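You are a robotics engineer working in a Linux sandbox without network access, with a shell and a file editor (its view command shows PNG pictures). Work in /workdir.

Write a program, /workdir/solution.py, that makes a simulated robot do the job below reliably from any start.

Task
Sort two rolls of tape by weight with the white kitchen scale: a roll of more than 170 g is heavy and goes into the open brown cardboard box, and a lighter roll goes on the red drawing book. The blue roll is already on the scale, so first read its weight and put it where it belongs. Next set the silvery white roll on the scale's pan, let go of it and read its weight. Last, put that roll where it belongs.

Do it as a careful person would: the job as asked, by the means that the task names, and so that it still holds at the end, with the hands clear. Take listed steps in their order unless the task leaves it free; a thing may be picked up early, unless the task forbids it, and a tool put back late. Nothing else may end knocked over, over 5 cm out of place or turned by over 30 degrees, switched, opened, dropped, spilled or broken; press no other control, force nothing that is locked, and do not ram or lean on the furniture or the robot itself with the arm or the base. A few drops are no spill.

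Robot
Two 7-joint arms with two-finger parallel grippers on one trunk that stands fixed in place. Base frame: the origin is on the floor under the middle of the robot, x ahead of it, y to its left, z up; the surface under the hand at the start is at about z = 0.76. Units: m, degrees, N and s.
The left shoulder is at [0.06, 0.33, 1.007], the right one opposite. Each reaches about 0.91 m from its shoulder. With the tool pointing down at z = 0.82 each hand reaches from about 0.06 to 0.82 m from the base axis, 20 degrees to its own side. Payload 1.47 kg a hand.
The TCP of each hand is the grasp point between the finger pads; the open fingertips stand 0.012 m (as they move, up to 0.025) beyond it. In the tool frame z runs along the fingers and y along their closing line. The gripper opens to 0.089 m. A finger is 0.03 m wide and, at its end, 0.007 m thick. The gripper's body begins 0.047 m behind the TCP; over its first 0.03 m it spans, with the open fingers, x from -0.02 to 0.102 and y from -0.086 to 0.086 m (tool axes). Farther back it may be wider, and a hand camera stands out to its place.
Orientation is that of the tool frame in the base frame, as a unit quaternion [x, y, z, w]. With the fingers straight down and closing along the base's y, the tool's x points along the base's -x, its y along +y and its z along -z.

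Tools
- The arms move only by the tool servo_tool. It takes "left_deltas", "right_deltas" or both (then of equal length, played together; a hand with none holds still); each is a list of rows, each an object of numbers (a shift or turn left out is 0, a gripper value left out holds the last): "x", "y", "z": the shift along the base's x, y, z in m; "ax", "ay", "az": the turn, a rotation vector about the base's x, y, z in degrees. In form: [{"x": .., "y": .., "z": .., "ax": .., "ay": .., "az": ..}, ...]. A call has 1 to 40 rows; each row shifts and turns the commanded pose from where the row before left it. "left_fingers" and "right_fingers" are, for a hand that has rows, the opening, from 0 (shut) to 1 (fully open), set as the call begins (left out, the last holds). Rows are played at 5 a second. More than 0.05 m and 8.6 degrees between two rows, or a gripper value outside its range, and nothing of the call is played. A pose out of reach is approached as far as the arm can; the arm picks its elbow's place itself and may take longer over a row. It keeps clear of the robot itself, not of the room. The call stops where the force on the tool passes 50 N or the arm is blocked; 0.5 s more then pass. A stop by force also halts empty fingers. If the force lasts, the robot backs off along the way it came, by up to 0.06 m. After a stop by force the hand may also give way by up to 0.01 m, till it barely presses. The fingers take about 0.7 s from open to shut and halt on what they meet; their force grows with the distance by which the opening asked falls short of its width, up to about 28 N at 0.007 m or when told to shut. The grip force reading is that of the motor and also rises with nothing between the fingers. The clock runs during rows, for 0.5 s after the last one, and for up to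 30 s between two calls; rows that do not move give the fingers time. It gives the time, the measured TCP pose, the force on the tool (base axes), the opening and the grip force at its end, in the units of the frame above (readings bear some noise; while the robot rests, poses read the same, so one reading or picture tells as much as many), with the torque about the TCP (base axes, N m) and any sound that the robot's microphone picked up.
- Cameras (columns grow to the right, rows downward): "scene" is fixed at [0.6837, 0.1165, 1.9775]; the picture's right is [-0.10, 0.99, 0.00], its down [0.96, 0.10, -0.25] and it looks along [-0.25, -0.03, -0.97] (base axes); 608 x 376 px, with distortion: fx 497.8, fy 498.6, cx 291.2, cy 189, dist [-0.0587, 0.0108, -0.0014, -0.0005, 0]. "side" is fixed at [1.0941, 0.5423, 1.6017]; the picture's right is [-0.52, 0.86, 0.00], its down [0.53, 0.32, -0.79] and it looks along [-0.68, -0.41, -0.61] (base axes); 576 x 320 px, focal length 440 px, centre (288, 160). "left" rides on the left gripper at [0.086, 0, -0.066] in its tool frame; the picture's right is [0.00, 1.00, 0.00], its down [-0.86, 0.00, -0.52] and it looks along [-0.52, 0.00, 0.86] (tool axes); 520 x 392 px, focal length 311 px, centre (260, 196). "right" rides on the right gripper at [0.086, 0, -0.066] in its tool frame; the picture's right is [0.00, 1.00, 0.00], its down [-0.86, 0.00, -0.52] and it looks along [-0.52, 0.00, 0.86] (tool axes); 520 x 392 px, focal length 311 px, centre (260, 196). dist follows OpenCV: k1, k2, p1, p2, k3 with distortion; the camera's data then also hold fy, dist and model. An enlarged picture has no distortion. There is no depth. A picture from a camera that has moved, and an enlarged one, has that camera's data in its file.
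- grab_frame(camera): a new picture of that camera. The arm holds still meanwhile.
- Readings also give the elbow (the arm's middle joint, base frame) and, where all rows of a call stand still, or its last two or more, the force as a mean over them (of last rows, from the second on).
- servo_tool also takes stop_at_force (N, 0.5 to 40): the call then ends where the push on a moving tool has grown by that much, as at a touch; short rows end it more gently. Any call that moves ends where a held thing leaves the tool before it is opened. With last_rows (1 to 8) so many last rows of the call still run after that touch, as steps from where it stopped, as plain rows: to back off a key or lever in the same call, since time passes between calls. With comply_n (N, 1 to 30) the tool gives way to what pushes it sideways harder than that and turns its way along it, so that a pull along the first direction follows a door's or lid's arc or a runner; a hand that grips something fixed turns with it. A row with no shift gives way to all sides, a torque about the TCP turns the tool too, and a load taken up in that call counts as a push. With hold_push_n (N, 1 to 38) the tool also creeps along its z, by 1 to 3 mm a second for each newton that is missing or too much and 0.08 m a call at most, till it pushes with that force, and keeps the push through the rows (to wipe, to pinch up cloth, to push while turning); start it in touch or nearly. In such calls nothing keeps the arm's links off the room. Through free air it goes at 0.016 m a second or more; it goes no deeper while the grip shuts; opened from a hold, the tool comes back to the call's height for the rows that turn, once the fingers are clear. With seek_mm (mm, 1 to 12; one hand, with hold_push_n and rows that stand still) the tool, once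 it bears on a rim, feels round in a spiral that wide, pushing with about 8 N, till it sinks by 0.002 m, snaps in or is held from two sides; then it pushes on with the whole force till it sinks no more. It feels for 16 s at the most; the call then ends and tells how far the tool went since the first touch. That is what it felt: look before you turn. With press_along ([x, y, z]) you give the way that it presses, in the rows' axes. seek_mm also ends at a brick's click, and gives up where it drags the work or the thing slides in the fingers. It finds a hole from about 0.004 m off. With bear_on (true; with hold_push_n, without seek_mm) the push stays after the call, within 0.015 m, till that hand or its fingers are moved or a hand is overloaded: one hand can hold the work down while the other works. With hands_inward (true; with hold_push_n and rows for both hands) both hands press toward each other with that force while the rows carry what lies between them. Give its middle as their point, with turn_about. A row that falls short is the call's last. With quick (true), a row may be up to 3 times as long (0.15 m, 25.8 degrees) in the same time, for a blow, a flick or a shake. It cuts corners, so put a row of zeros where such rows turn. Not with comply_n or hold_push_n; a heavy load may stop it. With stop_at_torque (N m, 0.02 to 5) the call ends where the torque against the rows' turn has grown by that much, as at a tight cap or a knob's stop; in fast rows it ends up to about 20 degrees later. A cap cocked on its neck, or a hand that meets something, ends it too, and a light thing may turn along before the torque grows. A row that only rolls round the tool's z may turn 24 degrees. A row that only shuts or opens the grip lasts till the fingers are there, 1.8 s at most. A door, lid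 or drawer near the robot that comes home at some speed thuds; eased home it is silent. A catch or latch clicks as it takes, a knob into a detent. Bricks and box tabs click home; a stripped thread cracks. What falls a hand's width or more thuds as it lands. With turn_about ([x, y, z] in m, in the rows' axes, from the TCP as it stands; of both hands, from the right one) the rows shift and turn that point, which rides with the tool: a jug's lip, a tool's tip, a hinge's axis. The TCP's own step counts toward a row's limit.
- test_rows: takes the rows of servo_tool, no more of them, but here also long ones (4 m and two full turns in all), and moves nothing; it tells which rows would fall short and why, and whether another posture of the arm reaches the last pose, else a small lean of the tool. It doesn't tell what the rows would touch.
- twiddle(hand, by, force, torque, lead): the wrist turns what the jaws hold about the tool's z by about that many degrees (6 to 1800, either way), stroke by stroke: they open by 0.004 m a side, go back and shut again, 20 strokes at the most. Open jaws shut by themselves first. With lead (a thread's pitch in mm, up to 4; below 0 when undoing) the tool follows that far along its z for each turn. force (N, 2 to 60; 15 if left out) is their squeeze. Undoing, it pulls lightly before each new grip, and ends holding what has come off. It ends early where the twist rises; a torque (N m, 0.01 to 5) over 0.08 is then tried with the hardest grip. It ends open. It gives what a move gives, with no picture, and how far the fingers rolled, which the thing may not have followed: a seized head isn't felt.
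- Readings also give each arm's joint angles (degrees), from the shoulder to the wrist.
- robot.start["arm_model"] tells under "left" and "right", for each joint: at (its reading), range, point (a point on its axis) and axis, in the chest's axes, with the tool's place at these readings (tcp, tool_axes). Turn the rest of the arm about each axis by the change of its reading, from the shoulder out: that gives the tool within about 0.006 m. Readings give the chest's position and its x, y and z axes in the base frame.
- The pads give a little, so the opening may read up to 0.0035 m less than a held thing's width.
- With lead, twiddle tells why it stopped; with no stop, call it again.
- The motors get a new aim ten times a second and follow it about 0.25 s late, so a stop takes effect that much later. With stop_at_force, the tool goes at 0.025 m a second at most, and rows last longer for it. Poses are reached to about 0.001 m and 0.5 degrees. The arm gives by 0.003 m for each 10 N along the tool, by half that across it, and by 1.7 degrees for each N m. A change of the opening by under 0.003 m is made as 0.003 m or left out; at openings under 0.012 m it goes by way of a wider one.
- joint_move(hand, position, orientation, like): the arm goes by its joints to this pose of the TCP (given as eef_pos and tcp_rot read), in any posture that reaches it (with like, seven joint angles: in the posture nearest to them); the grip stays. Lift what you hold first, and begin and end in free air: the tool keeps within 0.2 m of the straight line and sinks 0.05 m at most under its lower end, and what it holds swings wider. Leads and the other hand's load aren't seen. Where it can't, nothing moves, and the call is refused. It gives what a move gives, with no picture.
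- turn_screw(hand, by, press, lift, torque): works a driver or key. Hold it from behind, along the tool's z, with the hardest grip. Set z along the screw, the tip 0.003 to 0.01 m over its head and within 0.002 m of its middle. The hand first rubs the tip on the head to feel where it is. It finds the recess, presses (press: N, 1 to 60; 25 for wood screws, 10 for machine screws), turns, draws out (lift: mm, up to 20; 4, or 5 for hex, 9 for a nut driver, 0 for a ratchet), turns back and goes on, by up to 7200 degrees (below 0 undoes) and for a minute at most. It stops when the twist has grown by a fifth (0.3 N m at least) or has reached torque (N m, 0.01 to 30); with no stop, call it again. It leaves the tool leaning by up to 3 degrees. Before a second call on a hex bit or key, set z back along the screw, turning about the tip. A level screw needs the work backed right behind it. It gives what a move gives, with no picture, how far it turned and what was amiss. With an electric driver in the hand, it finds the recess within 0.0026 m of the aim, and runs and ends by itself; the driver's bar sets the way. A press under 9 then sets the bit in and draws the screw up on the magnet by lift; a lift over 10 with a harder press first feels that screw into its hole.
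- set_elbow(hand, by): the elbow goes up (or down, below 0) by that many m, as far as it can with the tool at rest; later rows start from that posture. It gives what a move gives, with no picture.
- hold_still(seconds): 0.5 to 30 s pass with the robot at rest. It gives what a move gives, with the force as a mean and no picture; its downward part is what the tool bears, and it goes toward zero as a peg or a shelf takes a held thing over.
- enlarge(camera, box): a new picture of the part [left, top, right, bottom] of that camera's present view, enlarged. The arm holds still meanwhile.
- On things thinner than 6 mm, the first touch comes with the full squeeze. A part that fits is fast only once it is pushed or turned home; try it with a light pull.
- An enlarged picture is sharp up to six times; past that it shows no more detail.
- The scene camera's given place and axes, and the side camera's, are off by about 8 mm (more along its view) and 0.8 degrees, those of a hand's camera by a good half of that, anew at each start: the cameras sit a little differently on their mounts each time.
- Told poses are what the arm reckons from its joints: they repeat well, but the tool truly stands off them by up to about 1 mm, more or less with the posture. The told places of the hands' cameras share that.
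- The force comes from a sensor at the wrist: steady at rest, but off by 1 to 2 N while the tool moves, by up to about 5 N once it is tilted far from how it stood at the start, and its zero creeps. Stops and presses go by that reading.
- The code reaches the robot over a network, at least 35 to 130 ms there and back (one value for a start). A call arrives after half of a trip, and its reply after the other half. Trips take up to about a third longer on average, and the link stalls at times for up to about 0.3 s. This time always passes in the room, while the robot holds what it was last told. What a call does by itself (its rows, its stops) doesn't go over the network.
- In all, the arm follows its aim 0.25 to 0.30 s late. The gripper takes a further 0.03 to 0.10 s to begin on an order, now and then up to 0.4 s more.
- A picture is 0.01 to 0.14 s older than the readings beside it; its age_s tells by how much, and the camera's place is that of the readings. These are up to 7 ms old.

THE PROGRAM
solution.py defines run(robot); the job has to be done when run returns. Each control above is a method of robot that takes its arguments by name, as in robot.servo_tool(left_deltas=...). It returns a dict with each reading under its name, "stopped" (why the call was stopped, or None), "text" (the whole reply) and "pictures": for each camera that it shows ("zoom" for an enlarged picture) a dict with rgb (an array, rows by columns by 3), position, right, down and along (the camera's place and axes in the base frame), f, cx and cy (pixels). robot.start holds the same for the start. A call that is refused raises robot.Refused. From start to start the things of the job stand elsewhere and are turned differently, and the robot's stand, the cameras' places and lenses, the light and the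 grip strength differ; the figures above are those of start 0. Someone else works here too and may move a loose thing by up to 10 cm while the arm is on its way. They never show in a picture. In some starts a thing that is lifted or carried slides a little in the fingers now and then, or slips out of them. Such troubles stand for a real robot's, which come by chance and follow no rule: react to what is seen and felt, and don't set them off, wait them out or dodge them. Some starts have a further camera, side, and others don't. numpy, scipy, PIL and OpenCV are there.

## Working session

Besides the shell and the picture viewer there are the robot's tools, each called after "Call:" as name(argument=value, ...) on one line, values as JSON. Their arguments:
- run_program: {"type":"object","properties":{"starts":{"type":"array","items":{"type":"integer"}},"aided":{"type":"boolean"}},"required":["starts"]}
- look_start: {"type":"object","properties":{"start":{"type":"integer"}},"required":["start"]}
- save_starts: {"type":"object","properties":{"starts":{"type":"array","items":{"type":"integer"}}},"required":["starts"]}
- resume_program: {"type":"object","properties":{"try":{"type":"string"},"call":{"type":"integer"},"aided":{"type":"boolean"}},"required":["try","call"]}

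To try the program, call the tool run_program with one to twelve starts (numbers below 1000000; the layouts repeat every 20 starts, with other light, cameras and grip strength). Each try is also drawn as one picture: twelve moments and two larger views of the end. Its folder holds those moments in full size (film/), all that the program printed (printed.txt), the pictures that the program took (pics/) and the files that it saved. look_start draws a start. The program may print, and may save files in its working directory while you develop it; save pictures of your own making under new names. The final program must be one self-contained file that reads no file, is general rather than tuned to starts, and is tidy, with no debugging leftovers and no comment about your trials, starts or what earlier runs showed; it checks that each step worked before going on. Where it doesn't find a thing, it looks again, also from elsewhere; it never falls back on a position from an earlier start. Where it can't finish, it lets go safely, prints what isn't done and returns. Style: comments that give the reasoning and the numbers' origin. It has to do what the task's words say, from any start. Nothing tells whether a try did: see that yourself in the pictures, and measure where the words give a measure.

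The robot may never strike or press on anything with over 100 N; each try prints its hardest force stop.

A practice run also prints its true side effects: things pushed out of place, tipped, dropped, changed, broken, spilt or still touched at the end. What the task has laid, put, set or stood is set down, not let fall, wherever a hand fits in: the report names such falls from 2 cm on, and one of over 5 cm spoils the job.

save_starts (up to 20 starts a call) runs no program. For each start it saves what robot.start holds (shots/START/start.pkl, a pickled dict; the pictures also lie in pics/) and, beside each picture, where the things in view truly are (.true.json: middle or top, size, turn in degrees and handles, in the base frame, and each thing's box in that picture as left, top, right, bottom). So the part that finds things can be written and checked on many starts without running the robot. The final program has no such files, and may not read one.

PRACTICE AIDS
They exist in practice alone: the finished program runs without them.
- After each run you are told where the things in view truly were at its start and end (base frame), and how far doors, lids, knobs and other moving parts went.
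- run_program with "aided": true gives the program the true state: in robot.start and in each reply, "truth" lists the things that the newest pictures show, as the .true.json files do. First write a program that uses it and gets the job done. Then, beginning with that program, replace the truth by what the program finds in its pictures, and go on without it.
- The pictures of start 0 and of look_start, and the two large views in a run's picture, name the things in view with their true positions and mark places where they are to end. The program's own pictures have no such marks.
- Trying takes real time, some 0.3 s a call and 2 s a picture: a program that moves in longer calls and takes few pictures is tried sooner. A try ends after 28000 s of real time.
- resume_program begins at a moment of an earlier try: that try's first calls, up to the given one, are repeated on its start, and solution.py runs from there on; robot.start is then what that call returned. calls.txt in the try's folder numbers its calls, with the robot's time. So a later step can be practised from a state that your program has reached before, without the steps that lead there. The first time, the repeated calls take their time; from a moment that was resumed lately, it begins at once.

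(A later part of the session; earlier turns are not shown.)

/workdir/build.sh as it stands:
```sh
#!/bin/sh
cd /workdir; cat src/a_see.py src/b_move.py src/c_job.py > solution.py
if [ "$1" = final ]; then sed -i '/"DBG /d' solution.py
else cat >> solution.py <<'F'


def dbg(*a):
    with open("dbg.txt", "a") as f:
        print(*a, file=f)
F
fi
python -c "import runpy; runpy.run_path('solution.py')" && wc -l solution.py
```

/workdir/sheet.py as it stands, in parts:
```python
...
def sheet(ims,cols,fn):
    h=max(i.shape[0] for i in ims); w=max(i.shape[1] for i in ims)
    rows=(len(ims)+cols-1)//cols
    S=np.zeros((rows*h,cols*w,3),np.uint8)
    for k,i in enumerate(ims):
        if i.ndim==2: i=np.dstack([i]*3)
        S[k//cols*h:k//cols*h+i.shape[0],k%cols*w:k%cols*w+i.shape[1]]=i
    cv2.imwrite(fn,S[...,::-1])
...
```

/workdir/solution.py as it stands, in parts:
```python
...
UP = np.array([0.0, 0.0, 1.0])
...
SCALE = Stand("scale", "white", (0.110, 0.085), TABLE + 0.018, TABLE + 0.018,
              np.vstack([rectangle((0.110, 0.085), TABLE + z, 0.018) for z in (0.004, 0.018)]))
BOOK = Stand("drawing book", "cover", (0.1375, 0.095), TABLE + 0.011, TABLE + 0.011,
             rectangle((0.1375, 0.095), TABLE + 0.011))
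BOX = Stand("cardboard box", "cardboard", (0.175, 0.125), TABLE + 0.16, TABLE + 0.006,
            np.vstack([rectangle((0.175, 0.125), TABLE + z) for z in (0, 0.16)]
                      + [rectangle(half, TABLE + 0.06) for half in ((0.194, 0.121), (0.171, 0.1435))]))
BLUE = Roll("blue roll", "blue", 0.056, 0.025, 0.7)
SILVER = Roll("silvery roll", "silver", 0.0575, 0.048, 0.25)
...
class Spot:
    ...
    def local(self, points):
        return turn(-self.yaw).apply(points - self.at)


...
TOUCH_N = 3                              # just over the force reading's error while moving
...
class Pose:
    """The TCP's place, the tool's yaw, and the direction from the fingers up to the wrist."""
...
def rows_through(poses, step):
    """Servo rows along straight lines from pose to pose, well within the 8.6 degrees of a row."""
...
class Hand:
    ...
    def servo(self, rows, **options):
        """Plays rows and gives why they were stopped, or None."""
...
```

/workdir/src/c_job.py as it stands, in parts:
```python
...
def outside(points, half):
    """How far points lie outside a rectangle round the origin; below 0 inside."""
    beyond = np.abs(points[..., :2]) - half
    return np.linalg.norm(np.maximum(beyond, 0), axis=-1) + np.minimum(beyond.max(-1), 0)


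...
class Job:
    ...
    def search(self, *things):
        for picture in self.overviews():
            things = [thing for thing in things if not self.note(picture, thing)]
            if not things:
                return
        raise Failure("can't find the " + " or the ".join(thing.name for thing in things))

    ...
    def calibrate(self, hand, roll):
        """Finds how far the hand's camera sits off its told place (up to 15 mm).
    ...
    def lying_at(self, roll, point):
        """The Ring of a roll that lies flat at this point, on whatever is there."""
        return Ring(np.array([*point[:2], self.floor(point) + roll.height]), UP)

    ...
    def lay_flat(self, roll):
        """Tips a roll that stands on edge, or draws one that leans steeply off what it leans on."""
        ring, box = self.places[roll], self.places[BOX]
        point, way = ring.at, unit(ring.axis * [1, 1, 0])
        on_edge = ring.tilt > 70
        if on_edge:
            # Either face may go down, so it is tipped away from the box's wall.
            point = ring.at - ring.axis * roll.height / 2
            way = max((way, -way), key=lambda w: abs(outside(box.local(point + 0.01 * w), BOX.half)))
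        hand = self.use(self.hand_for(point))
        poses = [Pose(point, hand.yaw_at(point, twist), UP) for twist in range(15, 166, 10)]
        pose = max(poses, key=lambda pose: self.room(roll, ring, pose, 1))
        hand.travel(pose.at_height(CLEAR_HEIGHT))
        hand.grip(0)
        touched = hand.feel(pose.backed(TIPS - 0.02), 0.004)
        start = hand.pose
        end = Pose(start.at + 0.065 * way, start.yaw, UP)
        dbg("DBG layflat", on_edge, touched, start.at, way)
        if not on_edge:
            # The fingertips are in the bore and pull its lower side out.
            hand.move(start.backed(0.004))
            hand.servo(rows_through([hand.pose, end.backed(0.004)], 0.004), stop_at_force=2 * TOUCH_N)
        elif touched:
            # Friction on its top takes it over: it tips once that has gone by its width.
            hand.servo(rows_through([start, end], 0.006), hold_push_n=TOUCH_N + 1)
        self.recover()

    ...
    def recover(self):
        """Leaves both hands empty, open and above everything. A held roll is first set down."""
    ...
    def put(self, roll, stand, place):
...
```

```bash
cd /workdir && cat drop_test.py; tail -5 solution.py; ls runs/012_start16 | head -20; ls runs/012_start16/pics | tail -30; grep -n "layflat" -A14 -B6 runs/012_start16/dbg.txt | cut -c1-230; cat runs/012_start16/printed.txt
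```

```text
def run(robot):
    job = Job(robot)
    job.search(SCALE, BOOK, BOX, BLUE, SILVER)
    for hand in job.hands:
        job.calibrate(hand, BLUE)
    def tr(name):
        t=[t for t in robot.grab_frame(camera="scene")["truth"] if t["name"]==name]
        return t and (t[0]["centre"], t[0].get("tilt"))
    def drop(roll, stand, place, z, home, spot):
        job.locate(roll)
        taking, putting = job.plan(roll, stand, np.array(place))
        try:
            job.pick(roll, taking)
        except Mishap:
            job.recover(); job.locate(roll); taking, putting = job.plan(roll, stand, np.array(place)); job.pick(roll, taking)
        hand = taking.hand
        ring = Ring(np.array([*job.places[stand].world(np.array(place))[:2], z + roll.height]), UP)
        pose = wall_grip(roll, ring, taking.side, putting.yaw)
        try: hand.move(hand.pose.at_height(pose.at[2]), pose)
        except Mishap: print("slip")
        job.fallen.add(roll); job.places[roll] = job.lying_at(roll, hand.pose.at)
        hand.grip(0.06); job.recover(); robot.hold_still(seconds=2)
        hand.travel(hand.rest)
        print("dropped", roll.name, stand.name, place, tr("masking tape" if roll is BLUE else "duct tape"))
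        try:
            ring = job.locate(roll); print(" seen", np.round(ring.at, 3), round(ring.tilt))
            if ring.tilt > 40 and not hasattr(job, "lay_flat"): return True
            job.put(roll, home, spot); print(" recovered")
        except (Failure, Mishap) as e:
            print(" FAILED", e); job.recover(); return True
    Z = np.zeros(3)
    for a in SCENARIOS(Z):
        if drop(*a): break
    Z = np.zeros(3)
    for a in SCENARIOS(Z):
        if drop(*a): break

SCENARIOS = lambda Z: [(SILVER, BOX, [0.0, y, 0], 0.96, BOX, Z) for y in (-0.11, -0.14, -0.095, -0.155, -0.08, -0.17)] + [(BLUE, BOX, [0.0, -0.15, 0], 0.96, BOOK, Z)]
calls.txt
dbg.txt
film
film.png
pics
printed.txt
solution.py
079_left.json
079_left.png
082_left.json
082_left.png
092_left.json
092_left.png
094_left.json
094_left.png
097_left.json
097_left.png
101_right.json
101_right.png
103_right.json
103_right.png
107_left.json
107_left.png
111_right.json
111_right.png
113_right.json
113_right.png
117_left.json
117_left.png
121_right.json
121_right.png
123_right.json
123_right.png
127_left.json
127_left.png
130_right.json
130_right.png
59-DBG servo left 91.7 [0.355 0.344 1.261] 69 0.0884 [40.5, -24.7, -30.8, 85.5, -4.3, 117.2, -101.0] [0.015, 0.4029, 1.2919] [-0.3, -0.2, 0.1] None []
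60-DBG rating cardboard box 0.92
61-DBG note cardboard box [0.368 0.376 0.   ] 6.1
62-DBG servo left 94.8 [0.374 0.292 0.99 ] 8 0.0884 [54.3, -41.3, -37.7, 140.7, -24.9, 75.5, -141.1] [-0.0091, 0.4809, 1.2541] [-0.1, -0.1, -0.2] None []
63-DBG servo left 96.2 [0.374 0.292 0.99 ] 8 0.0 [54.3, -41.4, -37.7, 140.7, -24.9, 75.5, -141.1] [-0.0091, 0.4809, 1.2541] [-0.1, 0.1, -0.2] None []
64-DBG servo left 101.6 [0.375 0.292 0.901] 8 0.0 [54.4, -35.3, -45.4, 151.0, -28.5, 59.1, -141.4] [0.0091, 0.4649, 1.267] [-0.4, -0.4, 0.8] stopped in row 25 (left hand): the force on the tool changed by as much as was asked; the
65:DBG layflat True True [0.3751 0.2916 0.9013] [-0.04187565  0.99912283  0.        ]
66-DBG servo left 104.5 [0.372 0.357 0.899] 8 0.0 [47.3, -39.6, -49.8, 151.6, -33.7, 61.2, -149.1] [-0.019, 0.4748, 1.2539] [-0.3, -0.5, 0.0] None []
67-DBG servo left 105.9 [0.372 0.357 0.99 ] 8 0.0 [46.7, -44.5, -40.4, 140.8, -27.7, 77.5, -150.1] [-0.0371, 0.4818, 1.244] [0.0, -0.2, -0.4] None []
68-DBG servo left 107.3 [0.372 0.357 0.99 ] 8 0.0887 [46.7, -44.4, -40.5, 140.8, -27.7, 77.5, -150.1] [-0.0362, 0.4821, 1.2439] [-0.1, 0.0, -0.3] None []
69-DBG servo left 110.1 [0.355 0.343 1.262] 68 0.0887 [35.8, -23.0, -28.4, 84.8, -2.7, 117.7, -103.2] [0.0159, 0.3922, 1.295] [-0.2, -0.2, -0.1] None []
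70-DBG rating cardboard box 0.92
71-DBG note cardboard box [0.368 0.376 0.   ] 6.7
72-DBG servo left 112.8 [0.386 0.336 0.971] 57 0.0887 [36.3, -30.6, -36.3, 138.7, -10.3, 71.4, -114.3] [-0.013, 0.4221, 1.2809] [-0.6, 0.0, 0.1] None []
73-DBG rating silvery roll 0.51
74-DBG note silvery roll None None
75-DBG servo left 117.5 [0.354 0.263 1.281] 10 0.0887 [54.7, -13.2, -33.7, 71.9, -2.6, 127.0, -149.1] [0.07, 0.3669, 1.3018] [0.0, 0.0, -0.5] None []
76-DBG rating silvery roll 0.75
77-DBG note silvery roll [0.365 0.312 0.818] 90.0
78-DBG servo left 122.6 [0.378 0.332 0.972] 57 0.0887 [36.7, -32.2, -36.0, 139.7, -10.8, 71.9, -113.9] [-0.0179, 0.4269, 1.2779] [-0.2, 0.0, -0.2] None []
79-DBG rating silvery roll 0.67
--
81-DBG servo left 127.0 [0.355 0.343 1.262] 68 0.0887 [35.7, -23.3, -28.2, 85.2, -3.0, 117.4, -103.3] [0.015, 0.393, 1.2941] [-0.3, 0.0, 0.0] None []
82-DBG rating cardboard box 0.9
83-DBG note cardboard box [0.368 0.376 0.   ] 5.8
84-DBG servo left 130.1 [0.37 0.29 0.99] 8 0.0887 [49.1, -39.4, -33.8, 141.3, -21.4, 74.3, -144.5] [-0.0178, 0.464, 1.2609] [-0.3, 0.0, -0.1] None []
85-DBG servo left 131.5 [0.37 0.29 0.99] 8 0.0 [49.1, -39.5, -33.7, 141.3, -21.4, 74.3, -144.4] [-0.0178, 0.464, 1.2609] [-0.3, -0.1, -0.1] None []
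86-DBG servo left 136.9 [0.371 0.29  0.902] 8 0.0 [49.6, -34.2, -40.8, 152.0, -25.5, 58.0, -144.0] [0.0011, 0.4531, 1.272] [-0.1, -0.3, -0.2] stopped in row 24 (left hand): the force on the tool changed by as much as was asked; th
87:DBG layflat True True [0.3706 0.2902 0.9019] [-0.14262893  0.98977623  0.        ]
88-DBG servo left 139.7 [0.362 0.354 0.898] 8 0.0 [42.0, -39.6, -44.9, 154.0, -31.2, 60.1, -151.2] [-0.033, 0.463, 1.2558] [-0.1, -0.4, -0.2] None []
89-DBG servo left 141.1 [0.362 0.354 0.991] 8 0.0 [42.1, -44.8, -36.4, 142.8, -25.5, 76.8, -151.9] [-0.0501, 0.4708, 1.245] [0.0, -0.2, -0.6] None []
90-DBG servo left 142.5 [0.362 0.354 0.991] 8 0.0887 [42.1, -44.7, -36.5, 142.7, -25.5, 76.9, -151.9] [-0.0501, 0.4708, 1.245] [-0.2, 0.0, -0.4] None []
91-DBG servo left 145.3 [0.355 0.344 1.261] 69 0.0887 [31.6, -22.5, -26.3, 85.3, -1.4, 117.2, -104.7] [0.0139, 0.386, 1.2961] [-0.4, 0.1, -0.1] None []
92-DBG rating cardboard box 0.93
93-DBG note cardboard box [0.368 0.375 0.   ] 6.7
94-DBG servo left 147.9 [0.379 0.333 0.972] 57 0.0887 [32.5, -30.6, -32.7, 139.5, -8.7, 71.6, -115.9] [-0.0181, 0.414, 1.2821] [-0.6, 0.0, 0.0] None []
95-DBG rating silvery roll 0.61
96-DBG note silvery roll None None
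97-DBG servo left 153.3 [0.355 0.264 1.28 ] 10 0.0887 [48.8, -12.3, -29.7, 71.8, -1.8, 127.0, -150.9] [0.0679, 0.36, 1.3031] [-0.3, 0.0, -0.1] None []
98-DBG rating silvery roll 0.25
99-DBG note silvery roll None None
100-DBG servo left 158.7 [0.33  0.47  1.199] 60 0.0887 [30.3, -36.7, -32.5, 102.6, -19.3, 108.4, -123.2] [-0.0461, 0.4251, 1.268] [-0.1, -0.2, -0.1] None []
101-DBG servo right 161.5 [ 0.354 -0.263  1.28 ] -10 0.0887 [19.4, -10.4, -7.6, 72.1, 2.6, 127.0, -156.7] [0.0609, -0.3372, 1.3049] [-0.2, -0.3, 0.0] None []
dropped silvery roll cardboard box [0.0, -0.11, 0] ([0.374, 0.29, 0.822], 90)
 seen [0.372 0.316 0.818] 90
Trying again, as the silvery roll had to be laid flat first.
Trying again, as the silvery roll had to be laid flat first.
 FAILED can't get a clear view of the silvery roll
```

```bash
cd /workdir && ls runs/012_start16/pics | grep png | tr '\n' ' '; sed -n 55,100p runs/012_start16/calls.txt | cut -c1-200; cat sheet.py
```

```text
000_left.png 000_right.png 000_scene.png 000_side.png 003_left.png 008_right.png 012_left.png 014_left.png 016_left.png 020_right.png 023_right.png 025_right.png 029_left.png 032_left.png 034_left.png 052_scene.png 054_left.png 057_left.png 059_left.png 062_left.png 072_left.png 074_left.png 077_left.png 079_left.png 082_left.png 092_left.png 094_left.png 097_left.png 101_right.png 103_right.png 107_left.png 111_right.png 113_right.png 117_left.png 121_right.png 123_right.png 127_left.png 130_right.png 55 110.1 s servo_tool
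56 110.2 s grab_frame
57 112.8 s servo_tool
58 112.8 s grab_frame
59 117.5 s servo_tool
60 117.6 s grab_frame
61 122.6 s servo_tool
62 122.7 s grab_frame
63 127.0 s servo_tool
64 127.1 s grab_frame
65 130.1 s servo_tool
66 131.5 s servo_tool
67 136.9 s servo_tool
68 139.7 s servo_tool
69 141.1 s servo_tool
70 142.5 s servo_tool
71 145.3 s servo_tool
72 145.4 s grab_frame
73 147.9 s servo_tool
74 148.0 s grab_frame
75 153.3 s servo_tool
76 153.3 s grab_frame
77 158.7 s servo_tool
78 161.5 s servo_tool
79 161.6 s grab_frame
80 166.9 s servo_tool
81 167.0 s grab_frame
82 171.3 s servo_tool
83 173.9 s servo_tool
84 174.0 s grab_frame
85 179.4 s servo_tool
86 182.0 s servo_tool
87 182.1 s grab_frame
88 187.3 s servo_tool
89 187.4 s grab_frame
90 192.1 s servo_tool
91 194.7 s servo_tool
92 194.8 s grab_frame
93 200.0 s servo_tool
94 202.6 s servo_tool
95 202.7 s grab_frame
96 209.0 s servo_tool
97 209.1 s grab_frame
98 214.0 s servo_tool
99 216.8 s servo_tool
100 216.8 s grab_frame
import pickle, json, sys, numpy as np, cv2, glob, os
def load(s): return pickle.load(open(f'shots/{s}/start.pkl','rb'))
def truth(s):
    T={}
    for f in glob.glob(f'shots/{s}/pics/*.true.json'):
        for t in json.load(open(f))['things']: T[t['name']]=t
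    return T
def sheet(ims,cols,fn):
    h=max(i.shape[0] for i in ims); w=max(i.shape[1] for i in ims)
    rows=(len(ims)+cols-1)//cols
    S=np.zeros((rows*h,cols*w,3),np.uint8)
    for k,i in enumerate(ims):
        if i.ndim==2: i=np.dstack([i]*3)
        S[k//cols*h:k//cols*h+i.shape[0],k%cols*w:k%cols*w+i.shape[1]]=i
    cv2.imwrite(fn,S[...,::-1])
if __name__=='__main__':
    for s in range(20):
        d=load(s);T=truth(s)
        print(s,list(d['pictures']),d['left_eef_pos'],d['right_eef_pos'],d['pictures']['scene']['position'],d['pictures']['scene']['f'],d['pictures']['scene']['rgb'].shape)
        for n,t in sorted(T.items()): print('    ',n,t.get('centre',t.get('top')),t.get('size',t),t.get('yaw'),t.get('foot_top_z'))
    for a in (0,1):
        ims=[]
        for s in range(a*10,a*10+10):
            i=load(s)['pictures']['scene']['rgb'].copy(); cv2.putText(i,str(s),(5,25),0,1,(255,255,0),2); ims.append(i)
        sheet(ims,3,f'pics/scene{a}.png')
```

```bash
cd /workdir && python -c "
from sheet import *
ims=[]
for n in '054_left 057_left 059_left 062_left 072_left 074_left 077_left 079_left 092_left 094_left 097_left 107_left'.split():
    i=cv2.imread(f'runs/012_start16/pics/{n}.png')[...,::-1].copy(); i=cv2.resize(i,None,fx=.75,fy=.75); cv2.putText(i,n,(5,25),0,.7,(255,255,0),2); ims.append(i)
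sheet(ims,4,'pics/edge.png')"
```

```text
(no output)
```

View /workdir/pics/edge.png

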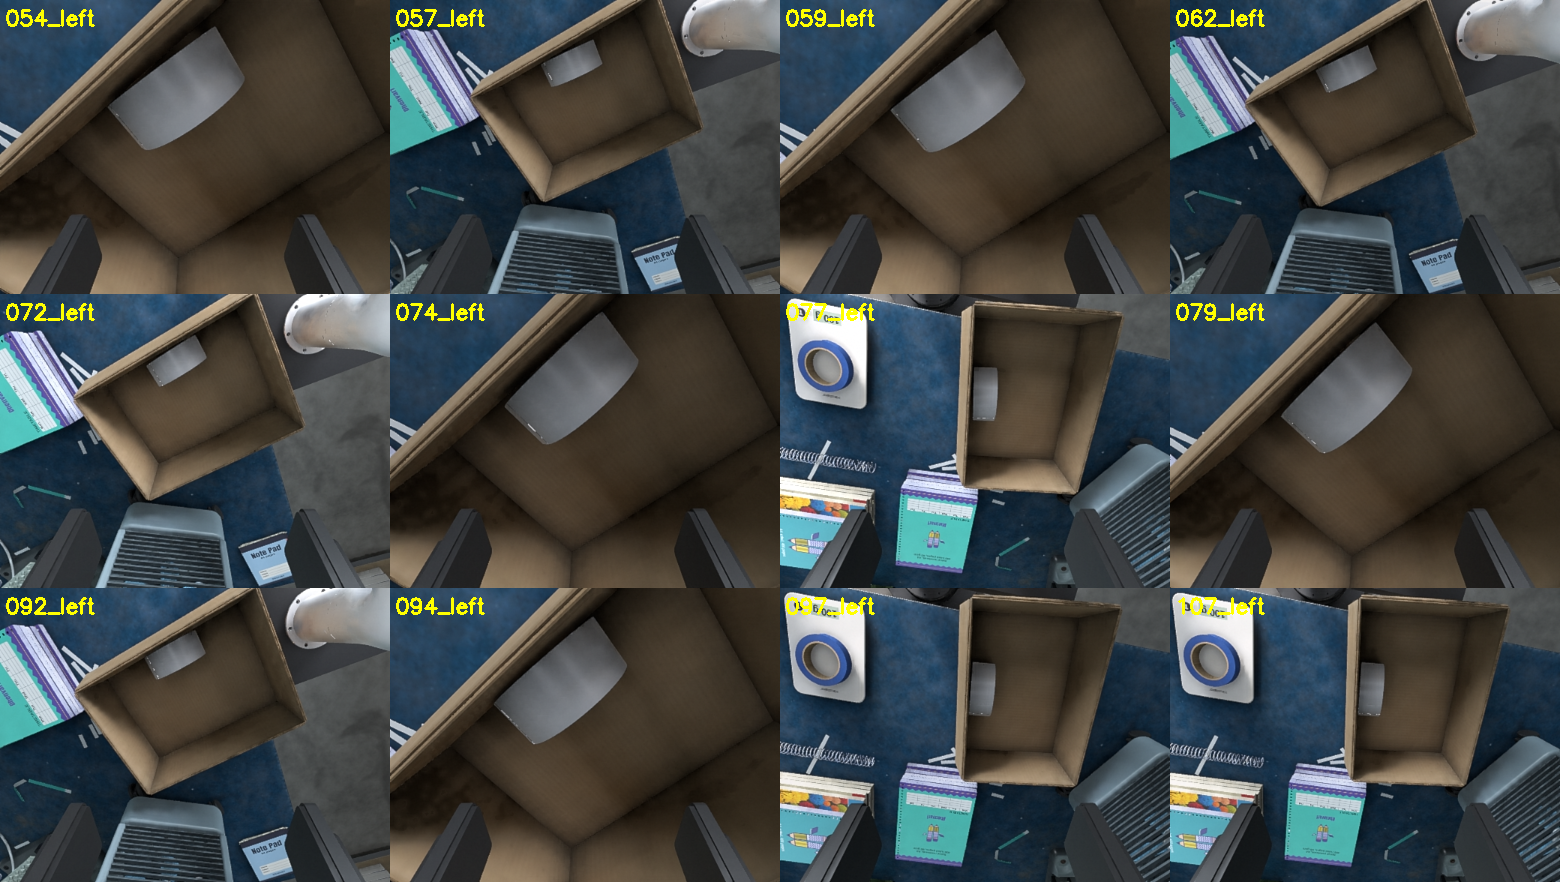

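```bash
cd /workdir && sed -n 40,54p runs/012_start16/calls.txt; python - <<'E'
import re
s=open('src/c_job.py').read()
s=s.replace("""            way = max((way, -way), key=lambda w: abs(outside(box.local(point + 0.01 * w), BOX.half)))
""","""            way = max((way, -way), key=lambda w: abs(outside(box.local(point + 0.01 * w), BOX.half)))
            point = point - way * roll.height / 4
""")
s=s.replace("end = Pose(start.at + 0.065 * way, start.yaw, UP)","end = Pose(start.at + (0.1 if on_edge else 0.065) * way, start.yaw, UP)")
s=s.replace("hand.servo(rows_through([start, end], 0.006), hold_push_n=TOUCH_N + 1)","hand.servo(rows_through([start, end], 0.005), hold_push_n=2 * TOUCH_N)")
open('src/c_job.py','w').write(s)
E
./build.sh; cat > edge_test.py <<'E'

def run(robot):
    job = Job(robot)
    job.search(SCALE, BOOK, BOX, BLUE)
    job.calibrate(job.left, BLUE)
    job.fallen.add(SILVER)
    job.places[SILVER] = job.lying_at(SILVER, np.array([0.374, 0.29, 0]))
    try:
        job.put(SILVER, BOX, np.zeros(3)); print("recovered")
    except (Failure, Mishap) as e:
        print("FAILED", e); job.recover()
E
cat edge_test.py >> solution.py
```

```text
40 76.8 s grab_frame
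41 79.2 s servo_tool
42 79.3 s grab_frame
43 83.9 s servo_tool
44 84.0 s grab_frame
45 86.6 s servo_tool
46 86.7 s grab_frame
47 91.7 s servo_tool
48 91.7 s grab_frame
49 94.8 s servo_tool
50 96.2 s servo_tool
51 101.6 s servo_tool
52 104.5 s servo_tool
53 105.9 s servo_tool
54 107.3 s servo_tool
981 solution.py
```

Call:
resume_program(try="012_start16", call=47)

```text
start 16: the program ran to its end; ended at 194 s after 50 calls; force stops 0; side effects: none; picture: runs/013_start16/film.png
truly, at the start (base frame, m): masking tape middle [0.378, -0.08, 0.79], turned -90.0 degrees; drawing book middle [0.415, -0.354, 0.765], turned -96.0 degrees; duct tape middle [0.441, 0.139, 0.784], turned 155.0 degrees; kitchen scale pan top [0.378, -0.08, 0.778], turned -90.0 degrees; open cardboard box middle [0.382, 0.377, 0.84], turned 0.0 degrees; kitchen scale middle [0.36, -0.08, 0.769], turned -90.0 degrees; paper offcut middle [0.583, 0.24, 0.76], its own corners [[0.55, 0.302, 0.76], [0.608, 0.175, 0.76], [0.616, 0.179, 0.76], [0.559, 0.306, 0.76]], 100% lying open; paper offcut middle [0.587, 0.262, 0.76], its own corners [[0.61, 0.289, 0.76], [0.557, 0.243, 0.76], [0.564, 0.236, 0.76], [0.616, 0.282, 0.76]], 100% lying open; paper offcut middle [0.562, 0.34, 0.76], its own corners [[0.615, 0.329, 0.76], [0.511, 0.36, 0.76], [0.509, 0.351, 0.76], [0.612, 0.32, 0.76]], 100% lying open; paper offcut middle [0.589, 0.312, 0.76], its own corners [[0.561, 0.408, 0.76], [0.608, 0.214, 0.76], [0.617, 0.216, 0.76], [0.57, 0.411, 0.76]], 100% lying open
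truly, at the end (base frame, m): masking tape middle [0.378, -0.08, 0.79], turned -90.0 degrees; drawing book middle [0.415, -0.354, 0.765], turned -96.0 degrees; duct tape middle [0.363, 0.407, 0.79], turned 4.0 degrees; kitchen scale pan top [0.378, -0.08, 0.778], turned -90.0 degrees; open cardboard box middle [0.372, 0.378, 0.84], turned 7.0 degrees
truly, parts that move: fan rotor turns from 0 (shut) to 360 (open) degrees: -0 at the start, -0 to -0 on the way, -0 at the end; first castor wheel turns from 0 (shut) to 360 (open) degrees: -0 at the start, -0 to -0 on the way, -0 at the end; first castor fork turns from 0 (shut) to 360 (open) degrees: -0 at the start, -0 to -0 on the way, -0 at the end; kitchen scale tare button slides from 0 (shut) to 2 (open) mm: -0 at the start, -0 to -0 on the way, -0 at the end; second castor wheel turns from 0 (shut) to 360 (open) degrees: 0 at the start, 0 to 0 on the way, 0 at the end; second castor fork turns from 0 (shut) to 360 (open) degrees: -0 at the start, -0 to -0 on the way, -0 at the end
Trying again, as the silvery roll had to be laid flat first.
recovered
```

```bash
cd /workdir && ./build.sh; cat sm.sh
```

```text
981 solution.py
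#!/bin/sh
# summary of a batch
cd /workdir
for d in runs/$1*; do echo "== $d: $(grep -c note $d/dbg.txt) notes; None: $(grep 'None None' $d/dbg.txt | cut -d' ' -f3 | tr '\n' ' ') minrating $(grep rating $d/dbg.txt | awk '$NF>0.4{print $NF}' | sort -n | head -1)"; grep -E "plan|held [0-9]|touch -?[0-9]" $d/dbg.txt | sed 's/DBG //; s/\[[^]]*,[^]]*\]//; s/  */ /g' | tr '\n' ';'; echo; grep -E "left the tool|blocked|passed|sound|heard" $d/dbg.txt | sed 's/\[[^]]*,[^]]*\]//g' | cut -c1-200; done
```

Call:
run_program(starts=[2,14,4,9,17,18])

```text
start 2: the program ran to its end; ended at 188 s after 105 calls; force stops 0; side effects: none; picture: runs/014_start2/film.png
truly, at the start (base frame, m): masking tape middle [0.428, -0.03, 0.79], turned -90.0 degrees; drawing book middle [0.504, -0.304, 0.765], turned 2.0 degrees; duct tape middle [0.396, 0.17, 0.784], turned 21.0 degrees; kitchen scale pan top [0.428, -0.03, 0.778], turned -90.0 degrees; open cardboard box middle [0.432, 0.427, 0.84], turned 0.0 degrees; kitchen scale tare button middle [0.324, -0.085, 0.779], slid to -0.0 (shut 0.0, open 0.002); kitchen scale middle [0.41, -0.03, 0.769], turned -90.0 degrees
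truly, at the end (base frame, m): masking tape middle [0.5, -0.307, 0.783], turned -137.0 degrees; drawing book middle [0.504, -0.304, 0.765], turned 2.0 degrees; duct tape middle [0.425, 0.456, 0.79], turned 31.0 degrees; kitchen scale pan top [0.428, -0.03, 0.778], turned -90.0 degrees; open cardboard box middle [0.432, 0.427, 0.84], turned 0.0 degrees; fan rotor middle [0.607, 0.748, 1.022], turned to -0.0 degrees (shut 0.0, open 360.0)
truly, parts that move: kitchen scale tare button slides from 0 (shut) to 2 (open) mm: -0 at the start, -0 to -0 on the way, -0 at the end; fan rotor turns from 0 (shut) to 360 (open) degrees: -0 at the start, -0 to -0 on the way, -0 at the end; notebook cover turns from 0 (shut) to 180 (open) degrees: -0 at the start, -0 to -0 on the way, -0 at the end; first castor fork turns from 0 (shut) to 360 (open) degrees: -0 at the start, -0 to -0 on the way, -0 at the end; first castor wheel turns from 0 (shut) to 360 (open) degrees: -0 at the start, -0 to -0 on the way, -0 at the end; second castor fork turns from 0 (shut) to 360 (open) degrees: -0 at the start, -0 to -0 on the way, -0 at the end; second castor wheel turns from 0 (shut) to 360 (open) degrees: 0 at the start, 0 to 0 on the way, 0 at the end
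The blue roll weighs 100 g.
The silvery roll weighs 240 g.
Both rolls are sorted.

start 14: the program ran to its end; ended at 200 s after 115 calls; force stops 0; side effects: none; picture: runs/014_start14/film.png
truly, at the start (base frame, m): masking tape middle [0.478, -0.08, 0.79], turned -90.0 degrees; drawing book middle [0.474, -0.381, 0.765], turned 72.0 degrees; duct tape middle [0.576, 0.096, 0.784], turned 1.0 degrees; kitchen scale pan top [0.478, -0.08, 0.778], turned -90.0 degrees; open cardboard box middle [0.482, 0.377, 0.84], turned 0.0 degrees; kitchen scale tare button middle [0.374, -0.135, 0.779], slid to -0.0 (shut 0.0, open 0.002); kitchen scale middle [0.46, -0.08, 0.769], turned -90.0 degrees
truly, at the end (base frame, m): masking tape middle [0.475, -0.379, 0.783], turned -141.0 degrees; drawing book middle [0.474, -0.381, 0.765], turned 72.0 degrees; duct tape middle [0.476, 0.407, 0.79], turned 31.0 degrees; kitchen scale pan top [0.478, -0.08, 0.778], turned -90.0 degrees; open cardboard box middle [0.482, 0.377, 0.84], turned 0.0 degrees; fan rotor middle [0.657, 0.698, 1.022], turned to -0.0 degrees (shut 0.0, open 360.0)
truly, parts that move: kitchen scale tare button slides from 0 (shut) to 2 (open) mm: -0 at the start, -0 to -0 on the way, -0 at the end; fan rotor turns from 0 (shut) to 360 (open) degrees: -0 at the start, -0 to -0 on the way, -0 at the end; first castor fork turns from 0 (shut) to 360 (open) degrees: -0 at the start, -0 to -0 on the way, -0 at the end; first castor wheel turns from 0 (shut) to 360 (open) degrees: -0 at the start, -0 to -0 on the way, -0 at the end; second castor fork turns from 0 (shut) to 360 (open) degrees: -0 at the start, -0 to -0 on the way, -0 at the end; second castor wheel turns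 from 0 (shut) to 360 (open) degrees: 0 at the start, 0 to 0 on the way, 0 at the end
The blue roll weighs 100 g.
The silvery roll weighs 240 g.
Both rolls are sorted.

start 4: the program ran to its end; ended at 218 s after 123 calls; force stops 0; side effects: none; picture: runs/014_start4/film.png
truly, at the start (base frame, m): masking tape middle [0.428, -0.03, 0.79], turned -90.0 degrees; drawing book middle [0.471, -0.279, 0.765], turned 95.0 degrees; duct tape middle [0.4, 0.156, 0.784], turned -36.0 degrees; kitchen scale pan top [0.428, -0.03, 0.778], turned -90.0 degrees; open cardboard box middle [0.432, 0.427, 0.84], turned 0.0 degrees; kitchen scale tare button middle [0.324, -0.085, 0.779], slid to -0.0 (shut 0.0, open 0.002); kitchen scale middle [0.41, -0.03, 0.769], turned -90.0 degrees
truly, at the end (base frame, m): masking tape middle [0.471, -0.277, 0.783], turned -141.0 degrees; drawing book middle [0.471, -0.279, 0.765], turned 95.0 degrees; duct tape middle [0.433, 0.456, 0.79], turned -13.0 degrees; kitchen scale pan top [0.428, -0.03, 0.778], turned -90.0 degrees; open cardboard box middle [0.432, 0.427, 0.84], turned 0.0 degrees; fan rotor middle [0.607, 0.748, 1.022], turned to -0.0 degrees (shut 0.0, open 360.0)
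truly, parts that move: kitchen scale tare button slides from 0 (shut) to 2 (open) mm: -0 at the start, -0 to -0 on the way, -0 at the end; fan rotor turns from 0 (shut) to 360 (open) degrees: -0 at the start, -0 to -0 on the way, -0 at the end; first castor fork turns from 0 (shut) to 360 (open) degrees: -0 at the start, -0 to -0 on the way, -0 at the end; first castor wheel turns from 0 (shut) to 360 (open) degrees: -0 at the start, -0 to -0 on the way, -0 at the end; second castor fork turns from 0 (shut) to 360 (open) degrees: -0 at the start, -0 to -0 on the way, -0 at the end
The blue roll weighs 100 g.
Trying again, as the blue roll isn't in the fingers.
The silvery roll weighs 240 g.
Both rolls are sorted.

start 9: the program ran to its end; ended at 183 s after 105 calls; force stops 0; side effects: none; picture: runs/014_start9/film.png
truly, at the start (base frame, m): masking tape middle [0.478, -0.08, 0.79], turned -90.0 degrees; drawing book middle [0.473, -0.332, 0.765], turned -2.0 degrees; duct tape middle [0.44, 0.113, 0.784], turned 117.0 degrees; kitchen scale pan top [0.478, -0.08, 0.778], turned -90.0 degrees; open cardboard box middle [0.512, 0.391, 0.84], turned -179.0 degrees; kitchen scale tare button middle [0.374, -0.135, 0.779], slid to -0.0 (shut 0.0, open 0.002); kitchen scale middle [0.46, -0.08, 0.769], turned -90.0 degrees
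truly, at the end (base frame, m): masking tape middle [0.476, -0.334, 0.783], turned -120.0 degrees; drawing book middle [0.473, -0.332, 0.765], turned -2.0 degrees; duct tape middle [0.509, 0.422, 0.79], turned 131.0 degrees; kitchen scale pan top [0.478, -0.08, 0.778], turned -90.0 degrees; open cardboard box middle [0.512, 0.391, 0.84], turned -179.0 degrees; fan rotor middle [0.657, 0.698, 1.022], turned to -0.0 degrees (shut 0.0, open 360.0)
truly, parts that move: kitchen scale tare button slides from 0 (shut) to 2 (open) mm: -0 at the start, -0 to -0 on the way, -0 at the end; fan rotor turns from 0 (shut) to 360 (open) degrees: -0 at the start, -0 to -0 on the way, -0 at the end; first castor fork turns from 0 (shut) to 360 (open) degrees: -0 at the start, -0 to -0 on the way, -0 at the end; first castor wheel turns from 0 (shut) to 360 (open) degrees: -0 at the start, -0 to -0 on the way, -0 at the end; second castor fork turns from 0 (shut) to 360 (open) degrees: -0 at the start, -0 to -0 on the way, -0 at the end; second castor wheel turns from 0 (shut) to 360 (open) degrees: 0 at the start, 0 to 0 on the way, 0 at the end
The blue roll weighs 100 g.
The silvery roll weighs 240 g.
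Both rolls are sorted.

start 17: the program ran to its end; ended at 205 s after 114 calls; force stops 0; side effects: none; picture: runs/014_start17/film.png
truly, at the start (base frame, m): masking tape middle [0.428, -0.08, 0.79], turned -90.0 degrees; drawing book middle [0.504, -0.365, 0.765], turned 89.0 degrees; duct tape middle [0.4, 0.108, 0.784], turned -91.0 degrees; kitchen scale pan top [0.428, -0.08, 0.778], turned -90.0 degrees; open cardboard box middle [0.432, 0.377, 0.84], turned 0.0 degrees; kitchen scale tare button middle [0.324, -0.135, 0.779], slid to -0.0 (shut 0.0, open 0.002); kitchen scale middle [0.41, -0.08, 0.769], turned -90.0 degrees
truly, at the end (base frame, m): masking tape middle [0.499, -0.363, 0.783], turned -173.0 degrees; drawing book middle [0.504, -0.365, 0.765], turned 89.0 degrees; duct tape middle [0.43, 0.412, 0.79], turned -71.0 degrees; kitchen scale pan top [0.428, -0.08, 0.778], turned -90.0 degrees; open cardboard box middle [0.432, 0.377, 0.84], turned 0.0 degrees; fan rotor middle [0.607, 0.698, 1.022], turned to -0.0 degrees (shut 0.0, open 360.0)
truly, parts that move: kitchen scale tare button slides from 0 (shut) to 2 (open) mm: -0 at the start, -0 to -0 on the way, -0 at the end; fan rotor turns from 0 (shut) to 360 (open) degrees: -0 at the start, -0 to -0 on the way, -0 at the end; notebook cover turns from 0 (shut) to 180 (open) degrees: -0 at the start, -0 to -0 on the way, -0 at the end; first castor wheel turns from 0 (shut) to 360 (open) degrees: -0 at the start, -0 to -0 on the way, -0 at the end; second castor fork turns from 0 (shut) to 360 (open) degrees: -0 at the start, -0 to -0 on the way, -0 at the end; second castor wheel turns from 0 (shut) to 360 (open) degrees: 0 at the start, 0 to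 0 on the way, 0 at the end
The blue roll weighs 100 g.
Trying again, as the blue roll isn't where it was.
The silvery roll weighs 240 g.
Both rolls are sorted.

start 18: the program ran to its end; ended at 198 s after 115 calls; force stops 0; side effects: none; picture: runs/014_start18/film.png
truly, at the start (base frame, m): masking tape middle [0.428, -0.03, 0.79], turned -90.0 degrees; drawing book middle [0.379, -0.27, 0.765], turned -99.0 degrees; duct tape middle [0.357, 0.151, 0.784], turned -121.0 degrees; kitchen scale pan top [0.428, -0.03, 0.778], turned -90.0 degrees; open cardboard box middle [0.432, 0.427, 0.84], turned 0.0 degrees; kitchen scale middle [0.41, -0.03, 0.769], turned -90.0 degrees; binding coil middle [0.685, -0.062, 0.775], turned -1.0 degrees; paper offcut middle [0.7, -0.083, 0.76], its own corners [[0.769, -0.111, 0.76], [0.635, -0.047, 0.76], [0.631, -0.056, 0.76], [0.764, -0.12, 0.76]], 100% lying open
truly, at the end (base frame, m): masking tape middle [0.379, -0.269, 0.783], turned -148.0 degrees; drawing book middle [0.379, -0.27, 0.765], turned -99.0 degrees; duct tape middle [0.43, 0.459, 0.79], turned -97.0 degrees; kitchen scale pan top [0.428, -0.03, 0.778], turned -90.0 degrees; open cardboard box middle [0.432, 0.427, 0.84], turned 0.0 degrees; fan rotor middle [0.607, 0.748, 1.022], turned to -0.0 degrees (shut 0.0, open 360.0)
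truly, parts that move: fan rotor turns from 0 (shut) to 360 (open) degrees: -0 at the start, -0 to -0 on the way, -0 at the end; kitchen scale tare button slides from 0 (shut) to 2 (open) mm: -0 at the start, -0 to -0 on the way, -0 at the end; second castor wheel turns from 0 (shut) to 360 (open) degrees: 0 at the start, 0 to 0 on the way, 0 at the end; first castor wheel turns from 0 (shut) to 360 (open) degrees: -0 at the start, -0 to -0 on the way, -0 at the end; second castor fork turns from 0 (shut) to 360 (open) degrees: -0 at the start, -0 to -0 on the way, -0 at the end
The blue roll weighs 100 g.
The silvery roll weighs 240 g.
Both rolls are sorted.
```

```bash
cd /workdir && ./sm.sh 014; grep -n "grip\|left the tool" -B2 runs/014_start4/dbg.txt | sed 's/\[[^]]*,[^]]*,[^]]*,[^]]*\]//g' | cut -c1-260 | head -40
```

```text
== runs/014_start14: 32 notes; None: drawing  minrating 0.52
plan right -1 0.03 -24 0.031 -72;touch 3.0 ;plan left 1 0.029 61 0.029 21;touch 1.1 ;plan left 1 0.029 21 0.022 86;touch 2.2 ;
== runs/014_start17: 32 notes; None: drawing  minrating 0.67
plan right -1 0.031 -21 0.03 -79;plan right -1 0.03 5 0.03 -79;touch 0.2 ;plan left 1 0.029 72 0.03 17;touch -0.5 ;plan left 1 0.03 17 0.026 87;touch -0.8 ;
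== runs/014_start18: 32 notes; None: drawing  minrating 0.46
plan right -1 0.03 -16 0.031 -74;touch 0.3 ;plan left 1 0.03 64 0.03 21;touch 0.1 ;plan left 1 0.03 21 0.021 84;touch 0.5 ;
== runs/014_start2: 30 notes; None: drawing  minrating 0.57
plan right -1 0.03 -16 0.031 -62;touch 0.9 ;plan left 1 0.029 80 0.03 21;touch 6.6 ;plan left 1 0.03 21 0.021 84;touch -0.8 ;
== runs/014_start4: 32 notes; None: drawing  minrating 0.64
plan right -1 0.03 -26 0.03 -78;plan right 1 0.03 -47 0.03 -48;touch 0.2 ;plan left 1 0.029 78 0.03 20;touch -0.8 ;plan left -1 0.029 11 0.021 94;touch 0.4 ;
DBG servo right 67.2 [ 0.423 -0.287  0.844] -77 0.0    stopped in row 12 (right hand): the held thing left the tool; the commanded pose is now the measured one []
== runs/014_start9: 30 notes; None: drawing  minrating 0.61
plan right 1 0.029 -24 0.03 -55;touch 0.4 ;plan left 1 0.029 75 0.029 21;touch -0.4 ;plan left 1 0.029 21 0.023 86;touch 1.5 ;
46-DBG servo right 59.5 [ 0.408 -0.073  0.809] -26 0.0619  [0.1418, -0.2821, 1.2891] [0.1, -0.1, 0.2] None []
47-DBG servo right 60.8 [ 0.409 -0.073  0.81 ] -26 0.0203  [0.1418, -0.2821, 1.2891] [0.2, -0.2, 0.4] None []
48:DBG grip 0.0203 60.8
49-DBG servo right 62.2 [ 0.408 -0.073  0.896] -26 0.022  [0.094, -0.3019, 1.301] [0.0, -0.1, -1.0] None []
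50:DBG grip 0.022 62.2
51-DBG servo right 64.5 [ 0.423 -0.288  0.898] -78 0.0203  [0.0361, -0.3321, 1.3039] [0.1, -0.1, -0.4] None []
52:DBG grip 0.0203 64.5
53:DBG servo right 67.2 [ 0.423 -0.287  0.844] -77 0.0  [0.0708, -0.3281, 1.3041] [0.1, 0.0, -0.3] stopped in row 12 (right hand): the held thing left the tool; the commanded pose is now the measured one []
54:DBG grip 0.0 67.2
--
70-DBG servo right 88.3 [ 0.502 -0.244  0.803] -48 0.0616  [0.1689, -0.3079, 1.2831] [0.2, 0.0, 0.2] None []
71-DBG servo right 89.6 [ 0.502 -0.245  0.802] -48 0.0203  [0.1689, -0.3079, 1.2831] [0.1, 0.2, 0.1] None []
72:DBG grip 0.0203 89.6
73-DBG servo right 91.0 [ 0.502 -0.244  0.897] -48 0.0203  [0.1172, -0.3188, 1.299] [0.4, -0.1, -1.0] None []
74:DBG grip 0.0203 91.0
75-DBG servo right 91.9 [ 0.504 -0.246  0.897] -48 0.0203  [0.12, -0.318, 1.2981] [0.3, -0.2, -1.0] None []
76:DBG grip 0.0203 91.9
77-DBG servo right 95.8 [ 0.504 -0.245  0.817] -48 0.0203  [0.162, -0.3102, 1.2861] [0.1, -0.1, -1.1] None []
78-DBG servo right 98.8 [ 0.504 -0.244  0.802] -48 0.0203  [0.1709, -0.308, 1.282] [-0.1, -0.4, 0.1] stopped in row 12 (right hand): the force on the tool changed by as much as was asked; the commanded pose now lies on the row's line, as far along as the tool 
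79:DBG grip 0.0203 98.8
--
101-DBG servo left 130.0 [0.354 0.168 0.796] 78 0.0619  [0.085, 0.3239, 1.3039] [0.3, 0.2, 0.1] None []
102-DBG servo left 131.3 [0.354 0.168 0.796] 78 0.0217  [0.085, 0.3239, 1.3039] [0.2, -0.2, 0.4] None []
103:DBG grip 0.0217 131.3
104-DBG servo left 132.9 [0.354 0.168 0.902] 78 0.0217  [0.0229, 0.3791, 1.298] [0.2, 0.0, -2.5] None []
105:DBG grip 0.0217 132.9
106-DBG servo left 135.4 [0.41  0.012 0.903] 21 0.0217  [0.1129, 0.276, 1.295] [0.5, 0.2, -2.4] None []
107:DBG grip 0.0217 135.4
108-DBG servo left 139.1 [0.409 0.014 0.83 ] 21 0.0217  [0.1362, 0.2491, 1.2831] [0.2, 0.0, -2.4] None []
109-DBG servo left 142.3 [0.409 0.014 0.814] 20 0.0217  [0.142, 0.2422, 1.2789] [0.5, 0.2, -2.2] stopped in row 13 (left hand): the force on the tool changed by as much as was asked; the commanded pose now lies on the row's line, as far along as the tool got [
110:DBG grip 0.0217 142.3
--
137-DBG servo left 181.3 [ 0.435 -0.076  0.815] 11 0.0616  [0.166, 0.185, 1.244] [0.3, 0.3, 0.2] None []
138-DBG servo left 182.6 [ 0.435 -0.075  0.815] 11 0.0206  [0.1663, 0.185, 1.2452] [0.5, -0.2, 0.2] None []
139:DBG grip 0.0206 182.6
140-DBG servo left 184.8 [ 0.435 -0.076  0.997] 11 0.0206  [0.14, 0.2302, 1.2761] [0.5, 0.2, -1.8] None []
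141:DBG grip 0.0206 184.8
142-DBG servo left 189.1 [0.478 0.458 0.997] 94 0.0206  [0.066, 0.3659, 1.302] [0.4, -0.1, -2.4] None []
143:DBG grip 0.0206 189.1
144-DBG servo left 197.1 [0.478 0.459 0.816] 94 0.0206  [0.1601, 0.3202, 1.2869] [0.3, 0.5, -2.1] None []
```

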